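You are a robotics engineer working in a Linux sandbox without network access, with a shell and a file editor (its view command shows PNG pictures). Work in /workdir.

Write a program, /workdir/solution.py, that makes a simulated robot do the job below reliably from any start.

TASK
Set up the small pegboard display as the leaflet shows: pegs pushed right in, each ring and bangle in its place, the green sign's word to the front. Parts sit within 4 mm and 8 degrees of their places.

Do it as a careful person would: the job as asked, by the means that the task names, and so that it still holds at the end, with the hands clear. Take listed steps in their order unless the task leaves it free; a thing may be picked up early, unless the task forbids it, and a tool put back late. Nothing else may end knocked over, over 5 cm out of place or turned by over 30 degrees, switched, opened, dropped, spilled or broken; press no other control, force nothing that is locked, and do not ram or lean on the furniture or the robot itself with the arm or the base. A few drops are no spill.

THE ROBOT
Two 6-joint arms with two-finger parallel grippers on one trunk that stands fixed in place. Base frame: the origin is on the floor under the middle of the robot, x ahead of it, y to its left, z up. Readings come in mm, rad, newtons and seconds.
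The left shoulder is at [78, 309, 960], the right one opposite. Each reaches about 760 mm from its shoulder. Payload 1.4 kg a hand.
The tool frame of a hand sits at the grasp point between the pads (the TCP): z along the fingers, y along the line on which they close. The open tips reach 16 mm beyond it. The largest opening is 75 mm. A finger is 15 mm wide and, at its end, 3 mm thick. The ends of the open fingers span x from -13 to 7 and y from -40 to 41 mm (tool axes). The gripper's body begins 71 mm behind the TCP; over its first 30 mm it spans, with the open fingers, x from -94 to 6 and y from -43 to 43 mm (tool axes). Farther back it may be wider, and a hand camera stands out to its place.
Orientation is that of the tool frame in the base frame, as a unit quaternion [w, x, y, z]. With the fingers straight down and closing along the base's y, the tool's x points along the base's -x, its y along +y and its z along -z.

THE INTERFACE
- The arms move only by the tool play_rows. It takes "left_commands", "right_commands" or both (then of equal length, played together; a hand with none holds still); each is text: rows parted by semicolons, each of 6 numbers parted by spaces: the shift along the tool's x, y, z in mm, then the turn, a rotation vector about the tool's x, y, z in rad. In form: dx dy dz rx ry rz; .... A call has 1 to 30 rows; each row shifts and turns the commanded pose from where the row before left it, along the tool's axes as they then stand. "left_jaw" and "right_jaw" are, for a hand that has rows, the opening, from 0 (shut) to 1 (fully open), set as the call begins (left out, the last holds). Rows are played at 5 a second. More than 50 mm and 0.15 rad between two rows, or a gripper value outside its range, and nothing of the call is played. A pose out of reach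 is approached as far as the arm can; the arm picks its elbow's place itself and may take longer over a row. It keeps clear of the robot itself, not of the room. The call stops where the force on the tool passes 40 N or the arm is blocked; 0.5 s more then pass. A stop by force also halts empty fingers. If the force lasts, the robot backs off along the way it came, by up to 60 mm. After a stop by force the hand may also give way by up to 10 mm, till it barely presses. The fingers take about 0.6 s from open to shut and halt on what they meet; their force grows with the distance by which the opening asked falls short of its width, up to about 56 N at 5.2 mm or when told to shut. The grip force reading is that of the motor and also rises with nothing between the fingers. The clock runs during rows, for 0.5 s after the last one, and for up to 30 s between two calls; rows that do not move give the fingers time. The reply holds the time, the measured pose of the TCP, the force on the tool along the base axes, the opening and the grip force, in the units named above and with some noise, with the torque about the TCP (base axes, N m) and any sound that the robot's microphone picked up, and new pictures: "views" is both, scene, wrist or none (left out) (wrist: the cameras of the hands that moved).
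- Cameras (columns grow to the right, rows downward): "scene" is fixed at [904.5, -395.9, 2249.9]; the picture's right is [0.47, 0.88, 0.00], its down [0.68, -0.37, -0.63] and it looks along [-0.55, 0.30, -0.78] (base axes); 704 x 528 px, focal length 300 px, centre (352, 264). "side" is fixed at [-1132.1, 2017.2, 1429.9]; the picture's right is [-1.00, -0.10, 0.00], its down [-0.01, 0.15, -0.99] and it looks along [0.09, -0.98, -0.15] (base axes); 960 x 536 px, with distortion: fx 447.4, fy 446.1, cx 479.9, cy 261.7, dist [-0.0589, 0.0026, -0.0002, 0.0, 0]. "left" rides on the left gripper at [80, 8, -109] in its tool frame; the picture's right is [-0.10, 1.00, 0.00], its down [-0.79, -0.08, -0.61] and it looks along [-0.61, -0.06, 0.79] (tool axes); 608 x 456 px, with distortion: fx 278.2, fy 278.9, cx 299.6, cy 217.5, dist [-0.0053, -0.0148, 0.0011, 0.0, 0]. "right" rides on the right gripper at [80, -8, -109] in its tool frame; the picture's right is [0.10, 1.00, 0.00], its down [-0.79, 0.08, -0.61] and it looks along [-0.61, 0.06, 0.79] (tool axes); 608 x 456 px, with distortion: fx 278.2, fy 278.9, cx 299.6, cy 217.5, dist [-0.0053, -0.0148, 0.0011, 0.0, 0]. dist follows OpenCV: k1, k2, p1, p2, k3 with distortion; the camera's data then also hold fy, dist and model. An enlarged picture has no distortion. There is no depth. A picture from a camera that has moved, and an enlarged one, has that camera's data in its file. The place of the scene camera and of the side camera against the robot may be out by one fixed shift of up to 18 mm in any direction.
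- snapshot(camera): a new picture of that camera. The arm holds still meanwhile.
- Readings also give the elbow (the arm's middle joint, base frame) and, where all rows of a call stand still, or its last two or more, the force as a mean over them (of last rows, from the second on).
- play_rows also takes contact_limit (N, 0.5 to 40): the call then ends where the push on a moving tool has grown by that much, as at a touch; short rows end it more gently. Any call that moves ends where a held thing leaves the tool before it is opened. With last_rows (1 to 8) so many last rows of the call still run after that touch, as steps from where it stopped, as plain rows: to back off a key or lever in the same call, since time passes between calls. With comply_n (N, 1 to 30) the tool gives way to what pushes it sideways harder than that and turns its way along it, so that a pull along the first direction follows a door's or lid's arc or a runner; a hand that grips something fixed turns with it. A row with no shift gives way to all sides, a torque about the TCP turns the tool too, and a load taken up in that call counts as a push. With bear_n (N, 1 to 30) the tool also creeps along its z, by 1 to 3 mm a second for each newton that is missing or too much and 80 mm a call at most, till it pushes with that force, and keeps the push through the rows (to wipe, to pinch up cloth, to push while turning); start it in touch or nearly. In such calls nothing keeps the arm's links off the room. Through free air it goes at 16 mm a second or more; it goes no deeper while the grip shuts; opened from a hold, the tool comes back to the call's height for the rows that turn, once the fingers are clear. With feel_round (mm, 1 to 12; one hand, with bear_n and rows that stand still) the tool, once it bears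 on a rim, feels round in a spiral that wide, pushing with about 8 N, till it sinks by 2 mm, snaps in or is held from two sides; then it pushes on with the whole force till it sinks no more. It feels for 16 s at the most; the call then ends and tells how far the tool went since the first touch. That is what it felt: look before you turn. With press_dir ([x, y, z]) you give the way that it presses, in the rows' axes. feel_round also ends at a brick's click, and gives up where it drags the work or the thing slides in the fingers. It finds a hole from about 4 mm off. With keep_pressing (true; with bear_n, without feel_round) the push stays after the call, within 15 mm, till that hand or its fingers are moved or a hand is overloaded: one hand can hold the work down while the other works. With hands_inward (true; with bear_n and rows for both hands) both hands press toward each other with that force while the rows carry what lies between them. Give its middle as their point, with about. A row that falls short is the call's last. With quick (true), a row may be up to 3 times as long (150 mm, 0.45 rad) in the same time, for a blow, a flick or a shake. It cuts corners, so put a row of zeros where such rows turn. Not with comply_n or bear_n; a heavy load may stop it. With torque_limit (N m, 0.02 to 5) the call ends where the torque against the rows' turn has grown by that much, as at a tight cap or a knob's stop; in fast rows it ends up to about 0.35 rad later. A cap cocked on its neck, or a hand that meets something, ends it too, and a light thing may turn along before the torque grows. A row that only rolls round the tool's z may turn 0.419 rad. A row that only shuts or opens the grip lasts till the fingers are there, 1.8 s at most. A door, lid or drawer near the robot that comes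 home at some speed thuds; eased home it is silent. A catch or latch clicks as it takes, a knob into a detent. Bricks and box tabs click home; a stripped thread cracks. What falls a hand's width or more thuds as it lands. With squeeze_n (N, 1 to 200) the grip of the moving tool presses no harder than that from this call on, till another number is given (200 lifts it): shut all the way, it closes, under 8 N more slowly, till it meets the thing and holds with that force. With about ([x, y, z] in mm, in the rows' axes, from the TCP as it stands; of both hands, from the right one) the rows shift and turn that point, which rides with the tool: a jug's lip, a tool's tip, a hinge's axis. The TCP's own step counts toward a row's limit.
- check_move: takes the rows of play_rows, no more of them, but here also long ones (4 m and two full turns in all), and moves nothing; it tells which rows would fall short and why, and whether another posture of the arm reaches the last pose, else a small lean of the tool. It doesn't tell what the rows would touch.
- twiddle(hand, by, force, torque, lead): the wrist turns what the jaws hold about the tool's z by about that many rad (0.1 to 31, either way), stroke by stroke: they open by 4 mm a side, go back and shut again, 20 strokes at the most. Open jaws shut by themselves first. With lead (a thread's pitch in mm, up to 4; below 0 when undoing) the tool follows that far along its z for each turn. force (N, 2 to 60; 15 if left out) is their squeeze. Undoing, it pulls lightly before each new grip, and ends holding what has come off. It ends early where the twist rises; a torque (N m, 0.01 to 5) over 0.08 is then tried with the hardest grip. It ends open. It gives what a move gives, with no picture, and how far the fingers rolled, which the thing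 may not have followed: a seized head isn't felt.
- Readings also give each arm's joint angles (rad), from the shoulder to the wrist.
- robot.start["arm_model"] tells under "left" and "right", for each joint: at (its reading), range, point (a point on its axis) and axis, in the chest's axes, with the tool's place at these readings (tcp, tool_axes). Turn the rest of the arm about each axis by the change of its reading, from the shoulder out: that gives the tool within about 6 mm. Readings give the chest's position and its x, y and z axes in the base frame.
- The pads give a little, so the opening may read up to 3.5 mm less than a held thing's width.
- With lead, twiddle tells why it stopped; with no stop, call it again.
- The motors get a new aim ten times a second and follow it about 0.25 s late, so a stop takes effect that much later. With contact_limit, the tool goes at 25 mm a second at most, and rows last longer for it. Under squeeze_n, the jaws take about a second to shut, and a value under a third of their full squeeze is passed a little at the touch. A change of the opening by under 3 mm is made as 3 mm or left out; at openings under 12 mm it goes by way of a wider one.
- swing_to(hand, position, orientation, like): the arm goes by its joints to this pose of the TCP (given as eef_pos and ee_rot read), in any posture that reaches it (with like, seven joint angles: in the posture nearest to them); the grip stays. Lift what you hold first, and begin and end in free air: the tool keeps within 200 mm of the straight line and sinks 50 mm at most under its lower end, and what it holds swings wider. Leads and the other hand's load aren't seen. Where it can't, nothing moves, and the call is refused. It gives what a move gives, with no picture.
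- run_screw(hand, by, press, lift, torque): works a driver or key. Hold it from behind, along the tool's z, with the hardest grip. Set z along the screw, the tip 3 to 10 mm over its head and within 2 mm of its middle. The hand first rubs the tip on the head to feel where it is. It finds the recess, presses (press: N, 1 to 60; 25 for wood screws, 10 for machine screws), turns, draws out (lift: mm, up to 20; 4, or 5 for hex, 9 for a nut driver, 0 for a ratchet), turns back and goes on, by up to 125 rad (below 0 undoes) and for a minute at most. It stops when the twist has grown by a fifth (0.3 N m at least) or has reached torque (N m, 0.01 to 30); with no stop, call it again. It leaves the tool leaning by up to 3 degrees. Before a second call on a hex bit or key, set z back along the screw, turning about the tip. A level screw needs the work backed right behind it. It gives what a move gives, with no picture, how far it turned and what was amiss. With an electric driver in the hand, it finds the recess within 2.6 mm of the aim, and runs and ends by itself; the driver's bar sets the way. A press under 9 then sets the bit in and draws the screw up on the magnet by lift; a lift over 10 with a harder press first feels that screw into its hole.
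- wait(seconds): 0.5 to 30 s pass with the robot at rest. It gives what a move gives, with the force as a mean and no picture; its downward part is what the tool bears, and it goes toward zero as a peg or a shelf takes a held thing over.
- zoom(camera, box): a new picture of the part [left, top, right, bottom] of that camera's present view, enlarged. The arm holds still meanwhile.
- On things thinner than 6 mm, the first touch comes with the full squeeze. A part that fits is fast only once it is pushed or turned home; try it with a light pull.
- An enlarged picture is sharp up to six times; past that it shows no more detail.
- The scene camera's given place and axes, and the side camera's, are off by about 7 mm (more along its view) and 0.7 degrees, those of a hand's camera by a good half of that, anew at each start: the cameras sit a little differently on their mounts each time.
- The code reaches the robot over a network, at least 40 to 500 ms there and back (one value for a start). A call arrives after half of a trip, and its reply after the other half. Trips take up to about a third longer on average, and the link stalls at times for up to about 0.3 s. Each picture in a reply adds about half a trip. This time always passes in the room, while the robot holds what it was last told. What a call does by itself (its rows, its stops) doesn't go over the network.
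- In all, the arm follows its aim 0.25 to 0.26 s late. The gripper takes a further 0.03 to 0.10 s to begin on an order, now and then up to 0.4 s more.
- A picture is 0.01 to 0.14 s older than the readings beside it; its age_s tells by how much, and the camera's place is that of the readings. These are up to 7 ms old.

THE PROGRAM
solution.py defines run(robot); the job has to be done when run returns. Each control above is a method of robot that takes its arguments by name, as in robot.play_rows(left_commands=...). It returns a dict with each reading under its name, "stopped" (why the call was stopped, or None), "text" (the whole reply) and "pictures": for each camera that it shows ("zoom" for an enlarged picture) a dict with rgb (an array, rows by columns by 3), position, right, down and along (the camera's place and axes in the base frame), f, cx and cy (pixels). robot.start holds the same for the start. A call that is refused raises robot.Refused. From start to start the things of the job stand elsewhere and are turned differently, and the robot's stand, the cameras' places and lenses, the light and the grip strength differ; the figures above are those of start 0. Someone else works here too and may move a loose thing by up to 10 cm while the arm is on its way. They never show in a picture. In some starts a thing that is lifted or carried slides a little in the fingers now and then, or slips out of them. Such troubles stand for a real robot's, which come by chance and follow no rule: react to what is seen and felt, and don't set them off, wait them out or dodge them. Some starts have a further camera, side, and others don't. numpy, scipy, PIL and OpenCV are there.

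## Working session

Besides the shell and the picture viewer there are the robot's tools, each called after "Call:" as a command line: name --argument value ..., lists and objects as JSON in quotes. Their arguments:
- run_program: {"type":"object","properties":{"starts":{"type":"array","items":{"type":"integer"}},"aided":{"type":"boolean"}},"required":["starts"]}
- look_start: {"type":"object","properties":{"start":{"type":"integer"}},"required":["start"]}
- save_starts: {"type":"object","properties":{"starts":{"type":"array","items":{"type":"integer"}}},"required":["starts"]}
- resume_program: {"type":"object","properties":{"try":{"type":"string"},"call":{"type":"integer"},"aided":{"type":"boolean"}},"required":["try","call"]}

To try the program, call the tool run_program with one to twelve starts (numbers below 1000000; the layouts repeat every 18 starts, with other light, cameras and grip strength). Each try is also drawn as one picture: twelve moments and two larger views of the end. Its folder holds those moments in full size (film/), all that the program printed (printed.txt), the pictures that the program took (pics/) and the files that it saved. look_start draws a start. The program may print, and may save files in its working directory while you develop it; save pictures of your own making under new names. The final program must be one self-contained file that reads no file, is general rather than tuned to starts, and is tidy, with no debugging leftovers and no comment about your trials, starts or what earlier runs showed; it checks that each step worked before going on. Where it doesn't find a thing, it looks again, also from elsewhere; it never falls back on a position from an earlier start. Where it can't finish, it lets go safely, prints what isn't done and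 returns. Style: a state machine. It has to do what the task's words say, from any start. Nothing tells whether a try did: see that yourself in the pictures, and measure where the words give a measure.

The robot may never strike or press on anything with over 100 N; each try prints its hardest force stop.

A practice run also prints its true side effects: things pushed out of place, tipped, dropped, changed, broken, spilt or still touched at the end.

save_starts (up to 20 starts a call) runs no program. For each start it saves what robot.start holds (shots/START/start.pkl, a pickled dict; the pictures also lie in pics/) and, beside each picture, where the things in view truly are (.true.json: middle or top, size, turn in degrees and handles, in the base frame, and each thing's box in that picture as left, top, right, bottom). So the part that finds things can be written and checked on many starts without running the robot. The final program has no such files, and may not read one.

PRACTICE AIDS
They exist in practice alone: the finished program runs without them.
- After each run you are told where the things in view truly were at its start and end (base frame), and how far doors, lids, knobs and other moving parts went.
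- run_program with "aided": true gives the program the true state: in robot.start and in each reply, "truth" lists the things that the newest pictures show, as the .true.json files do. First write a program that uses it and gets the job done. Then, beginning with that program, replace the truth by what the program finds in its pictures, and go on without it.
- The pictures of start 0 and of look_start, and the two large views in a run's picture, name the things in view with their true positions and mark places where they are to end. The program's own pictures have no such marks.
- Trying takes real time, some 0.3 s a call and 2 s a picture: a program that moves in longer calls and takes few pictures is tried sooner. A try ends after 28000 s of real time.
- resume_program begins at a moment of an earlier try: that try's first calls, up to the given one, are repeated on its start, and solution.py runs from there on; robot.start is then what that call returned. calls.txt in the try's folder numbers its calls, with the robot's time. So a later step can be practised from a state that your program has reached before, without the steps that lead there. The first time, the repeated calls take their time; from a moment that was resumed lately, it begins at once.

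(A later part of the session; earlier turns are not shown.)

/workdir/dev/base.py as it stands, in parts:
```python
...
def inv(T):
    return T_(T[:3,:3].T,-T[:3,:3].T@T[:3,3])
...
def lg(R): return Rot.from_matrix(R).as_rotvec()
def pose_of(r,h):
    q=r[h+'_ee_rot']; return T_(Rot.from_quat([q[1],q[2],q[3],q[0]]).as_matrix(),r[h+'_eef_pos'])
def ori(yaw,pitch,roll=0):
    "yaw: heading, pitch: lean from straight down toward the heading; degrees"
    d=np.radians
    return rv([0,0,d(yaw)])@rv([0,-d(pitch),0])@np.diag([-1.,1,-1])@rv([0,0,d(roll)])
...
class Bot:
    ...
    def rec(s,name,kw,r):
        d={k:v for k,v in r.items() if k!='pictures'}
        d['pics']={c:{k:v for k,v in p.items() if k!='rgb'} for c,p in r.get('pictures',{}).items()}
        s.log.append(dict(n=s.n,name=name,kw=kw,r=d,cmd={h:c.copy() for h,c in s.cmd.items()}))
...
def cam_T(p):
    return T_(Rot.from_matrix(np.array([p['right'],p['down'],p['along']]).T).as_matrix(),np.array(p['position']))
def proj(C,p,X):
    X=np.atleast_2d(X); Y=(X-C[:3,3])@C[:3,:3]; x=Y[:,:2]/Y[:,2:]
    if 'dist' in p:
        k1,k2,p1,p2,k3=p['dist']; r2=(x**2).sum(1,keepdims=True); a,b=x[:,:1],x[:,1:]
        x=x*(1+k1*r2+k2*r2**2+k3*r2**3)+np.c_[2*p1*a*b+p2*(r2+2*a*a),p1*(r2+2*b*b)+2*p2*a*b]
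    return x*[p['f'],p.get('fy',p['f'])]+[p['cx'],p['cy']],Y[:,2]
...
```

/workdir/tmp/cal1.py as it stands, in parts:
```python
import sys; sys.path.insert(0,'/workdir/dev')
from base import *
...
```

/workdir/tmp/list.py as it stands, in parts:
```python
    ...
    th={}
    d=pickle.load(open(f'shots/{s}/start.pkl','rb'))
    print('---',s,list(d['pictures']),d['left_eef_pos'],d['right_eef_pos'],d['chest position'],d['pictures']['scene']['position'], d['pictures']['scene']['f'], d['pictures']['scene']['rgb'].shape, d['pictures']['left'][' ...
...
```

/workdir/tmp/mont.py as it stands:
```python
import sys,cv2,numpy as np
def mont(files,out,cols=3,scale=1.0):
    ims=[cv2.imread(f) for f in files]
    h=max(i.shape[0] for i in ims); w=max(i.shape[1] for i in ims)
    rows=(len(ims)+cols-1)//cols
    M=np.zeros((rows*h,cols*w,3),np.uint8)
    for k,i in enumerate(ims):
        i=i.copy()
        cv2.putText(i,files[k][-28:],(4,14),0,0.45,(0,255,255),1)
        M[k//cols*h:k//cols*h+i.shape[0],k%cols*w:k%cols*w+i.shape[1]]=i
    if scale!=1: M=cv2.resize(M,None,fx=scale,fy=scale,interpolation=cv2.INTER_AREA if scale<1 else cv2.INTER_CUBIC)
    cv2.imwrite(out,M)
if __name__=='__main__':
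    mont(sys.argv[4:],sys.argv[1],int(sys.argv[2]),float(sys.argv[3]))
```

View /workdir/tmp/m.png

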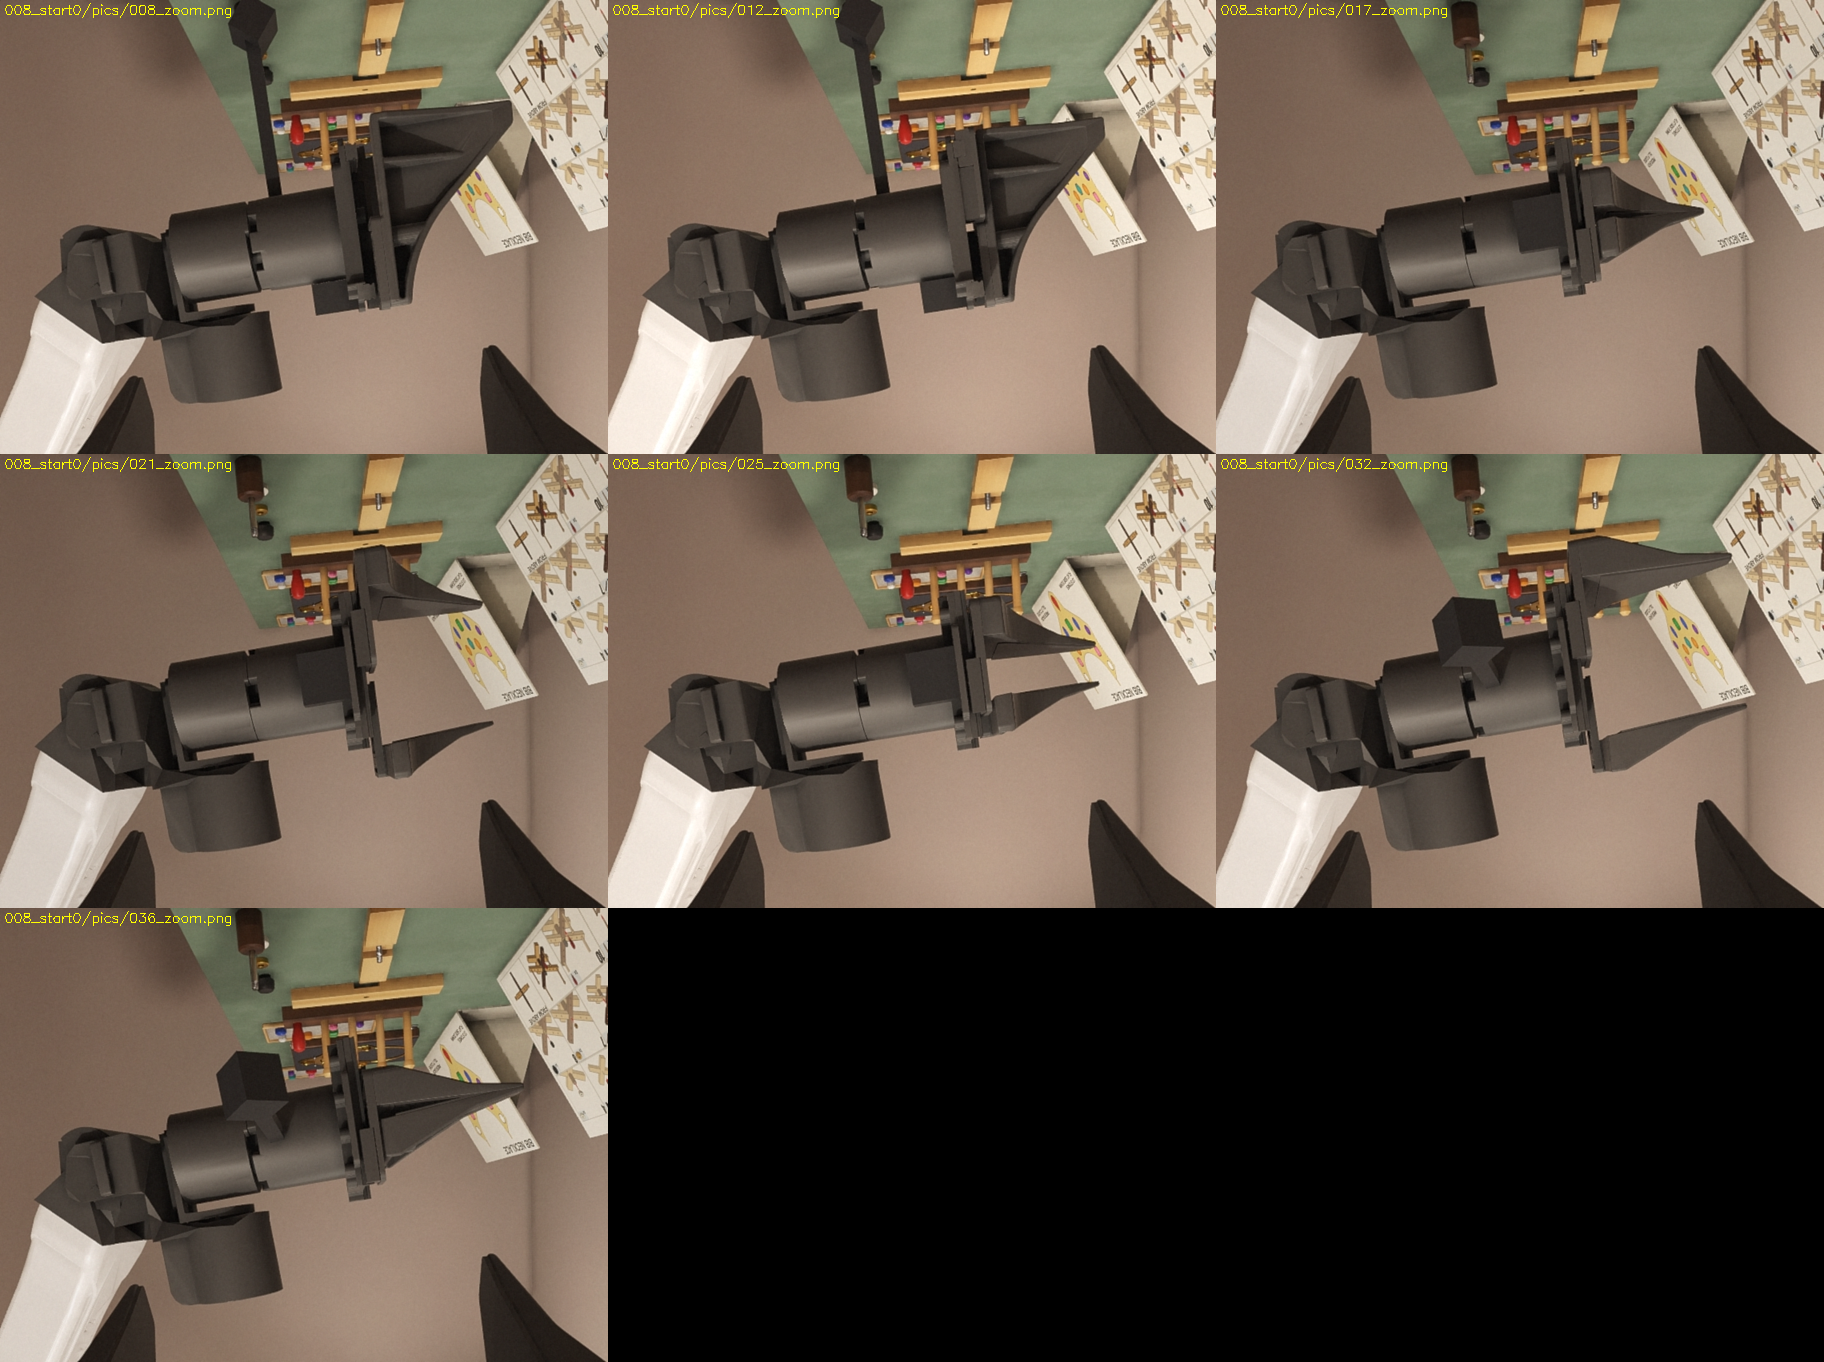

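```bash
cd /workdir
cat > tmp/f.py <<'E'
import sys; sys.path.insert(0,'/workdir/dev')
from base import *
import cv2
ims=[]
for s in range(18):
    d=pickle.load(open(f'shots/{s}/start.pkl','rb'))
    o=''
    for h in('left','right'):
        p=d['pictures'][h]; X=inv(pose_of(d,h))@cam_T(p)
        o+=str((X[:3,3].round(1),np.degrees(lg(X[:3,:3])).round(1),p['f'],p['fy'],p['cx'],p['cy'],p['dist'].tolist()))
        if s<6:
            im=cv2.resize(p['rgb'][...,::-1],None,fx=3,fy=3,interpolation=cv2.INTER_CUBIC)
            im=(255*(im/255)**0.6).astype(np.uint8)
            for y in(-37.5,37.5):
                uv=proj(X,p,[[6,y,-60],[6,y,16],[-7,y,16],[-21,y,-10]])[0]
                cv2.polylines(im,[(uv*3).astype(int)],False,(0,255,0),1)
            ims.append(im[400:1000,500:1400])
    print(s,o.replace('array',''))
M=np.vstack([np.hstack(ims[i*3:i*3+3]) for i in range(4)]); cv2.imwrite('tmp/m.png',cv2.resize(M,None,fx=.7,fy=.7,interpolation=cv2.INTER_AREA))
E
python3 tmp/f.py
```

```text
0 (([  80.1,    8.5, -109.4]), ([-28.5, -31.4,  91.7]), 278.2, 278.9, 299.6, 217.5, [-0.0053, -0.0148, 0.0011, 0.0, 0.0])(([  80. ,   -8.6, -110.8]), ([-30.6, -27.7,  81. ]), 278.2, 278.9, 299.6, 217.5, [-0.0053, -0.0148, 0.0011, 0.0, 0.0])
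1 (([  79.8,    8.1, -109.4]), ([-28.5, -31.4,  91.8]), 278.2, 278.9, 299.6, 217.5, [-0.0053, -0.0148, 0.0011, 0.0, 0.0])(([  80.4,   -8. , -110.4]), ([-30.5, -27.8,  81.1]), 278.2, 278.9, 299.6, 217.5, [-0.0053, -0.0148, 0.0011, 0.0, 0.0])
2 (([  80.2,    7.4, -109.7]), ([-28.3, -31.3,  91.8]), 278.2, 278.9, 299.6, 217.5, [-0.0053, -0.0148, 0.0011, 0.0, 0.0])(([  80.5,   -8. , -111. ]), ([-30.5, -27.7,  81.1]), 278.2, 278.9, 299.6, 217.5, [-0.0053, -0.0148, 0.0011, 0.0, 0.0])
3 (([  79.9,    7.2, -109.5]), ([-28.4, -31.3,  91.8]), 278.2, 278.9, 299.6, 217.5, [-0.0053, -0.0148, 0.0011, 0.0, 0.0])(([  80.3,   -7.9, -110.5]), ([-30.5, -27.7,  81.1]), 278.2, 278.9, 299.6, 217.5, [-0.0053, -0.0148, 0.0011, 0.0, 0.0])
4 (([  79.2,    8. , -109.7]), ([-28.4, -31.3,  91.7]), 278.2, 278.9, 299.6, 217.5, [-0.0053, -0.0148, 0.0011, 0.0, 0.0])(([  79.8,   -8.2, -110.7]), ([-30.5, -27.7,  81.1]), 278.2, 278.9, 299.6, 217.5, [-0.0053, -0.0148, 0.0011, 0.0, 0.0])
5 (([  79.5,    8. , -109.3]), ([-28.4, -31.3,  91.7]), 278.2, 278.9, 299.6, 217.5, [-0.0053, -0.0148, 0.0011, 0.0, 0.0])(([  80.4,   -8.1, -110.5]), ([-30.6, -27.7,  81. ]), 278.2, 278.9, 299.6, 217.5, [-0.0053, -0.0148, 0.0011, 0.0, 0.0])
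6 (([  79.7,    7.8, -109.3]), ([-28.5, -31.4,  91.7]), 278.2, 278.9, 299.6, 217.5, [-0.0053, -0.0148, 0.0011, 0.0, 0.0])(([  80. ,   -8. , -111.1]), ([-30.5, -27.7,  81. ]), 278.2, 278.9, 299.6, 217.5, [-0.0053, -0.0148, 0.0011, 0.0, 0.0])
7 (([  79.9,    7.7, -109. ]), ([-28.4, -31.4,  91.7]), 278.2, 278.9, 299.6, 217.5, [-0.0053, -0.0148, 0.0011, 0.0, 0.0])(([  80. ,   -7.7, -110.2]), ([-30.6, -27.8,  81. ]), 278.2, 278.9, 299.6, 217.5, [-0.0053, -0.0148, 0.0011, 0.0, 0.0])
8 (([  80. ,    8.4, -109.6]), ([-28.5, -31.3,  91.8]), 278.2, 278.9, 299.6, 217.5, [-0.0053, -0.0148, 0.0011, 0.0, 0.0])(([  79.5,   -8.2, -111. ]), ([-30.7, -27.5,  81.1]), 278.2, 278.9, 299.6, 217.5, [-0.0053, -0.0148, 0.0011, 0.0, 0.0])
9 (([  80.7,    7.7, -109.6]), ([-28.3, -31.4,  91.8]), 278.2, 278.9, 299.6, 217.5, [-0.0053, -0.0148, 0.0011, 0.0, 0.0])(([  80. ,   -7.5, -110.7]), ([-30.4, -27.7,  81.1]), 278.2, 278.9, 299.6, 217.5, [-0.0053, -0.0148, 0.0011, 0.0, 0.0])
10 (([  79.8,    7.9, -109.4]), ([-28.6, -31.5,  91.7]), 278.2, 278.9, 299.6, 217.5, [-0.0053, -0.0148, 0.0011, 0.0, 0.0])(([  80.2,   -8.3, -110.6]), ([-30.7, -27.8,  81.1]), 278.2, 278.9, 299.6, 217.5, [-0.0053, -0.0148, 0.0011, 0.0, 0.0])
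11 (([  80.9,    7.6, -109.6]), ([-28.4, -31.4,  91.9]), 278.2, 278.9, 299.6, 217.5, [-0.0053, -0.0148, 0.0011, 0.0, 0.0])(([  79.9,   -7.6, -111. ]), ([-30.4, -27.7,  81.2]), 278.2, 278.9, 299.6, 217.5, [-0.0053, -0.0148, 0.0011, 0.0, 0.0])
12 (([  80.8,    7.6, -109.5]), ([-28.5, -31.3,  91.8]), 278.2, 278.9, 299.6, 217.5, [-0.0053, -0.0148, 0.0011, 0.0, 0.0])(([  80.3,   -7.4, -111. ]), ([-30.5, -27.7,  81.1]), 278.2, 278.9, 299.6, 217.5, [-0.0053, -0.0148, 0.0011, 0.0, 0.0])
13 (([  79.3,    7.5, -109.5]), ([-28.4, -31.3,  91.8]), 278.2, 278.9, 299.6, 217.5, [-0.0053, -0.0148, 0.0011, 0.0, 0.0])(([  79.8,   -8.3, -111.2]), ([-30.6, -27.7,  81.1]), 278.2, 278.9, 299.6, 217.5, [-0.0053, -0.0148, 0.0011, 0.0, 0.0])
14 (([  80. ,    7.3, -109.5]), ([-28.5, -31.3,  91.8]), 278.2, 278.9, 299.6, 217.5, [-0.0053, -0.0148, 0.0011, 0.0, 0.0])(([  80.5,   -7.8, -110.5]), ([-30.7, -27.8,  81.2]), 278.2, 278.9, 299.6, 217.5, [-0.0053, -0.0148, 0.0011, 0.0, 0.0])
15 (([  80.4,    7.4, -109.6]), ([-28.5, -31.4,  91.8]), 278.2, 278.9, 299.6, 217.5, [-0.0053, -0.0148, 0.0011, 0.0, 0.0])(([  80.1,   -7.7, -110.9]), ([-30.5, -27.7,  81.1]), 278.2, 278.9, 299.6, 217.5, [-0.0053, -0.0148, 0.0011, 0.0, 0.0])
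16 (([  80.6,    7.3, -109.6]), ([-28.4, -31.4,  91.7]), 278.2, 278.9, 299.6, 217.5, [-0.0053, -0.0148, 0.0011, 0.0, 0.0])(([  80.2,   -7.7, -110.8]), ([-30.5, -27.8,  81.1]), 278.2, 278.9, 299.6, 217.5, [-0.0053, -0.0148, 0.0011, 0.0, 0.0])
17 (([  79.8,    7.9, -109.4]), ([-28.4, -31.4,  91.7]), 278.2, 278.9, 299.6, 217.5, [-0.0053, -0.0148, 0.0011, 0.0, 0.0])(([  80.2,   -7.9, -110.8]), ([-30.6, -27.7,  81.1]), 278.2, 278.9, 299.6, 217.5, [-0.0053, -0.0148, 0.0011, 0.0, 0.0])
```

View /workdir/tmp/m.png

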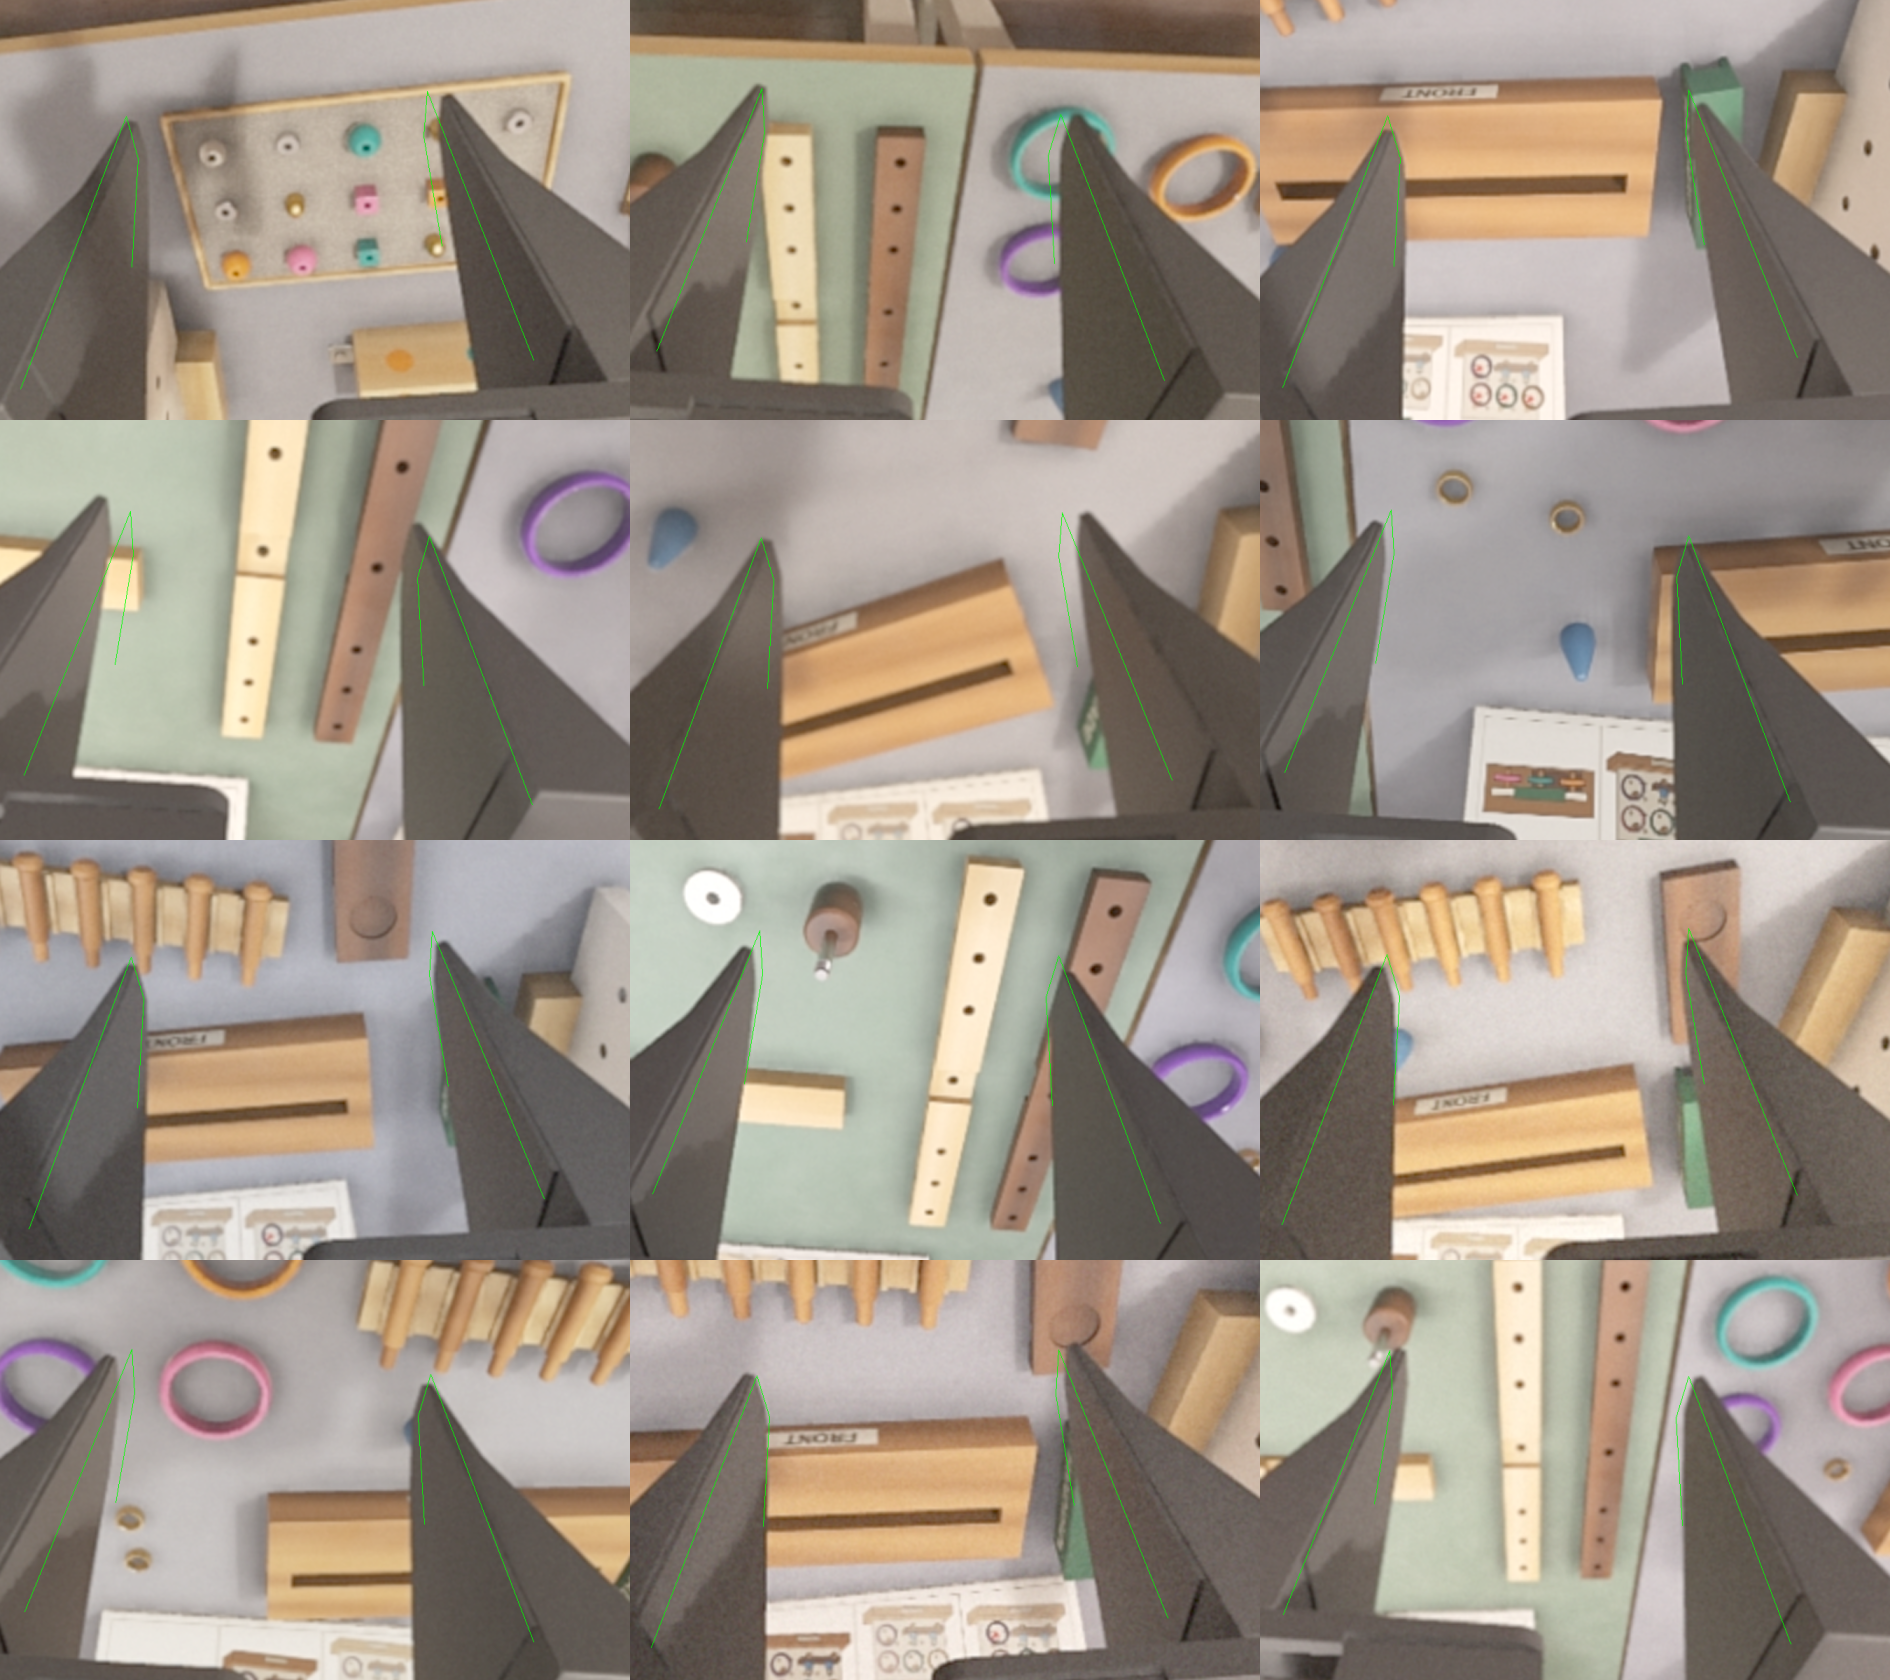

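```bash
cd /workdir; ls; cat dev/base.py
```

```text
dev
pics
runs
shots
solution.py
start0
tmp
import numpy as np, pickle, time
from scipy.spatial.transform import Rotation as Rot
np.set_printoptions(precision=2,suppress=True,linewidth=200)
def T_(R=None,p=None):
    T=np.eye(4)
    if R is not None: T[:3,:3]=R
    if p is not None: T[:3,3]=p
    return T
def inv(T):
    return T_(T[:3,:3].T,-T[:3,:3].T@T[:3,3])
def rv(v): return Rot.from_rotvec(v).as_matrix()
def lg(R): return Rot.from_matrix(R).as_rotvec()
def pose_of(r,h):
    q=r[h+'_ee_rot']; return T_(Rot.from_quat([q[1],q[2],q[3],q[0]]).as_matrix(),r[h+'_eef_pos'])
def ori(yaw,pitch,roll=0):
    "yaw: heading, pitch: lean from straight down toward the heading; degrees"
    d=np.radians
    return rv([0,0,d(yaw)])@rv([0,-d(pitch),0])@np.diag([-1.,1,-1])@rv([0,0,d(roll)])
J=[0,1,3,4,5,6]
class Kin:
    def __init__(s,start,h):
        m=start['arm_model'][h]
        s.q0=np.array(m['at'])[J]; s.rng=np.array(m['range'])[J]
        c=np.array(start['chest position'])
        s.pt=np.array(m['point'])[J]+c; s.ax=np.array(m['axis'])[J]; s.ax/=np.linalg.norm(s.ax,axis=1)[:,None]
        s.M=T_(Rot.from_matrix(np.array(m['tool_axes']).T).as_matrix(),np.array(m['tcp'])+c)
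    def fk(s,q,full=False):
        T=np.eye(4); P=[];A=[]
        for i in range(6):
            P.append(T[:3,:3]@s.pt[i]+T[:3,3]); A.append(T[:3,:3]@s.ax[i])
            R=rv(s.ax[i]*(q[i]-s.q0[i])); T=T@T_(R,s.pt[i]-R@s.pt[i])
        T=T@s.M
        return (T,np.array(P),np.array(A)) if full else T
    def jac(s,q):
        T,P,A=s.fk(q,True)
        return T,np.vstack([np.cross(A,T[:3,3]-P).T,A.T])
    def ik(s,G,q,it=60):
        q=np.array(q,float); W=np.array([1,1,1,200,200,200.])
        for _ in range(it):
            T,Jc=s.jac(q); e=np.r_[G[:3,3]-T[:3,3],lg(G[:3,:3]@T[:3,:3].T)]*W
            if np.linalg.norm(e)<0.05: break
            Jc=Jc*W[:,None]
            d=np.linalg.solve(Jc.T@Jc+np.eye(6)*25,Jc.T@e); d*=min(1,0.4/np.abs(d).max())
            q=np.clip(q+d,s.rng[:,0],s.rng[:,1])
        return q,np.linalg.norm(e)
class Bot:
    def __init__(s,robot):
        s.robot=robot; s.r=robot.start; s.log=[]; s.n=0
        s.kin={h:Kin(robot.start,h) for h in('left','right')}
        s.cmd={h:pose_of(s.r,h) for h in s.kin}
        s.rec('start',{},s.r)
    def rec(s,name,kw,r):
        d={k:v for k,v in r.items() if k!='pictures'}
        d['pics']={c:{k:v for k,v in p.items() if k!='rgb'} for c,p in r.get('pictures',{}).items()}
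        s.log.append(dict(n=s.n,name=name,kw=kw,r=d,cmd={h:c.copy() for h,c in s.cmd.items()}))
    def call(s,name,**kw):
        s.n+=1
        r=getattr(s.robot,name)(**kw)
        if 'left_eef_pos' in r or 'right_eef_pos' in r: s.r={**s.r,**r}
        s.rec(name,kw,r); return r
    def save(s): pickle.dump(s.log,open('log.pkl','wb'))
    def pose(s,h): return pose_of(s.r,h)
    def q(s,h): return np.array(s.r[h+'_joint angles'])[J]
    def rows(s,h,poses,jaw=None,**kw):
        out=[];A=s.cmd[h]
        for B in poses:
            D=inv(A)@B; out.append(' '.join('%.3f'%x for x in D[:3,3])+' '+' '.join('%.5f'%x for x in lg(D[:3,:3]))); A=B
        s.cmd[h]=A
        kw[h+'_commands']='; '.join(out)
        if jaw is not None: kw[h+'_jaw']=jaw
        return s.call('play_rows',**kw)
    def line(s,A,B,step=30,ang=0.12):
        w=lg(A[:3,:3].T@B[:3,:3]); n=max(1,int(np.ceil(max(np.linalg.norm(B[:3,3]-A[:3,3])/step,np.linalg.norm(w)/ang))))
        return [T_(A[:3,:3]@rv(w*k/n),A[:3,3]+(B[:3,3]-A[:3,3])*k/n) for k in range(1,n+1)]
    def move(s,h,B,step=30,ang=0.12,hold=0,**kw):
        P=s.line(s.cmd[h],B,step,ang)+[B]*hold
        for i in range(0,len(P),30): r=s.rows(h,P[i:i+30],**(kw if i+30>=len(P) else {k:v for k,v in kw.items() if k!='views'}))
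        return r
    def err(s,h,G=None):
        G=s.cmd[h] if G is None else G; T=s.pose(h)
        return np.r_[T[:3,3]-G[:3,3],np.degrees(lg(T[:3,:3]@G[:3,:3].T))]
def cam_T(p):
    return T_(Rot.from_matrix(np.array([p['right'],p['down'],p['along']]).T).as_matrix(),np.array(p['position']))
def proj(C,p,X):
    X=np.atleast_2d(X); Y=(X-C[:3,3])@C[:3,:3]; x=Y[:,:2]/Y[:,2:]
    if 'dist' in p:
        k1,k2,p1,p2,k3=p['dist']; r2=(x**2).sum(1,keepdims=True); a,b=x[:,:1],x[:,1:]
        x=x*(1+k1*r2+k2*r2**2+k3*r2**3)+np.c_[2*p1*a*b+p2*(r2+2*a*a),p1*(r2+2*b*b)+2*p2*a*b]
    return x*[p['f'],p.get('fy',p['f'])]+[p['cx'],p['cy']],Y[:,2]
def jmove(b,h,q1,**kw):
    K=b.kin[h]; q0,_=K.ik(b.cmd[h],b.q(h))
    n=int(np.ceil(np.abs(q1-q0).max()/0.05))+1
    while True:
        P=[K.fk(q0+(q1-q0)*k/n) for k in range(n+1)]
        if max(np.linalg.norm(P[i+1][:3,3]-P[i][:3,3]) for i in range(n))<40 and max(np.linalg.norm(lg(P[i+1][:3,:3].T@P[i][:3,:3])) for i in range(n))<0.14: break
        n+=2
    P=P[1:]+[P[-1]]*2
    for i in range(0,len(P),30): r=b.rows(h,P[i:i+30],**(kw if i+30>=len(P) else {}))
    return r
OFF={'left':np.radians([0,0,0,0,0,0.]),'right':np.radians([-1.7,0,0,4.1,-2.4,0])}
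BAND=np.array([5,14,11,12,10,6.])/1000
def resync(b,h,r):
    if r['stopped'] or 'out of reach' in r['text']:
        print('  !!',r['stopped'],[l for l in r['text'].split('\n') if 'reach' in l]); b.cmd[h]=b.pose(h); return True
    return False
def qfine(b,h):
    return b.kin[h].ik(b.pose(h),b.q(h))[0]
def go(b,h,G,joint=False,**kw):
    if joint:
        q,e=b.kin[h].ik(G,b.q(h),200)
        if e>1: print('  ik fail',e)
        r=jmove(b,h,q,**kw)
    else: r=b.move(h,G,**kw)
    resync(b,h,r); return r
def settle(b,h,G,tol=0.5,n=8,verbose=True):
    K=b.kin[h]; qg,_=K.ik(G,b.q(h)); band=BAND.copy()*0.8
    for k in range(n):
        q=qfine(b,h); e=b.err(h,G)
        qc,_=K.ik(b.cmd[h],q)
        if verbose: print('   ',k,e,(qg-q)*1000,(qc-q)*1000)
        if np.linalg.norm(e[:3])<tol and np.linalg.norm(e[3:])<0.5: return k
        d=qg-q; lead=qc-q; s=np.sign(d); act=np.abs(d)>0.0007
        new=np.where(act,qg+s*np.maximum(band,lead*s),q+lead*0.5)
        P=K.fk(new); r=b.rows(h,[P,P]); resync(b,h,r)
    return n
def ikm(K,G,q0):
    best=None
    for s in [q0,[0,.3,1.8,0,1.57,0],[.6,.3,1.8,.5,1.2,1],[.6,.3,1.8,.5,1.2,-1],[-.6,.3,1.8,.5,1.9,1],[-.6,.3,1.8,.5,1.9,-1]]:
        q,e=K.ik(G,s,100)
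        if e<0.5: return q,e
        if best is None or e<best[1]: best=(q,e)
    return best
def goj(b,h,G,**kw):
    q,e=ikm(b.kin[h],G,b.q(h))
    if e>1: print('  ik fail',e,q)
    r=jmove(b,h,q,**kw); resync(b,h,r); return r
def look_box(b,h,X,P,half):
    p=b.robot.start['pictures'][h]; K=b.kin[h]; q=b.q(h)
    C=K.fk(q+OFF[h])@inv(K.fk(q))@b.pose(h)@X
    uv,z=proj(C,p,P); u,v=uv[0]; s=half*p['f']/z[0]
    u=np.clip(u,s*1.33,608-s*1.33); v=np.clip(v,s,456-s)
    return [int(max(0,u-s*1.33)),int(max(0,v-s)),int(min(608,u+s*1.33)),int(min(456,v+s))]
```

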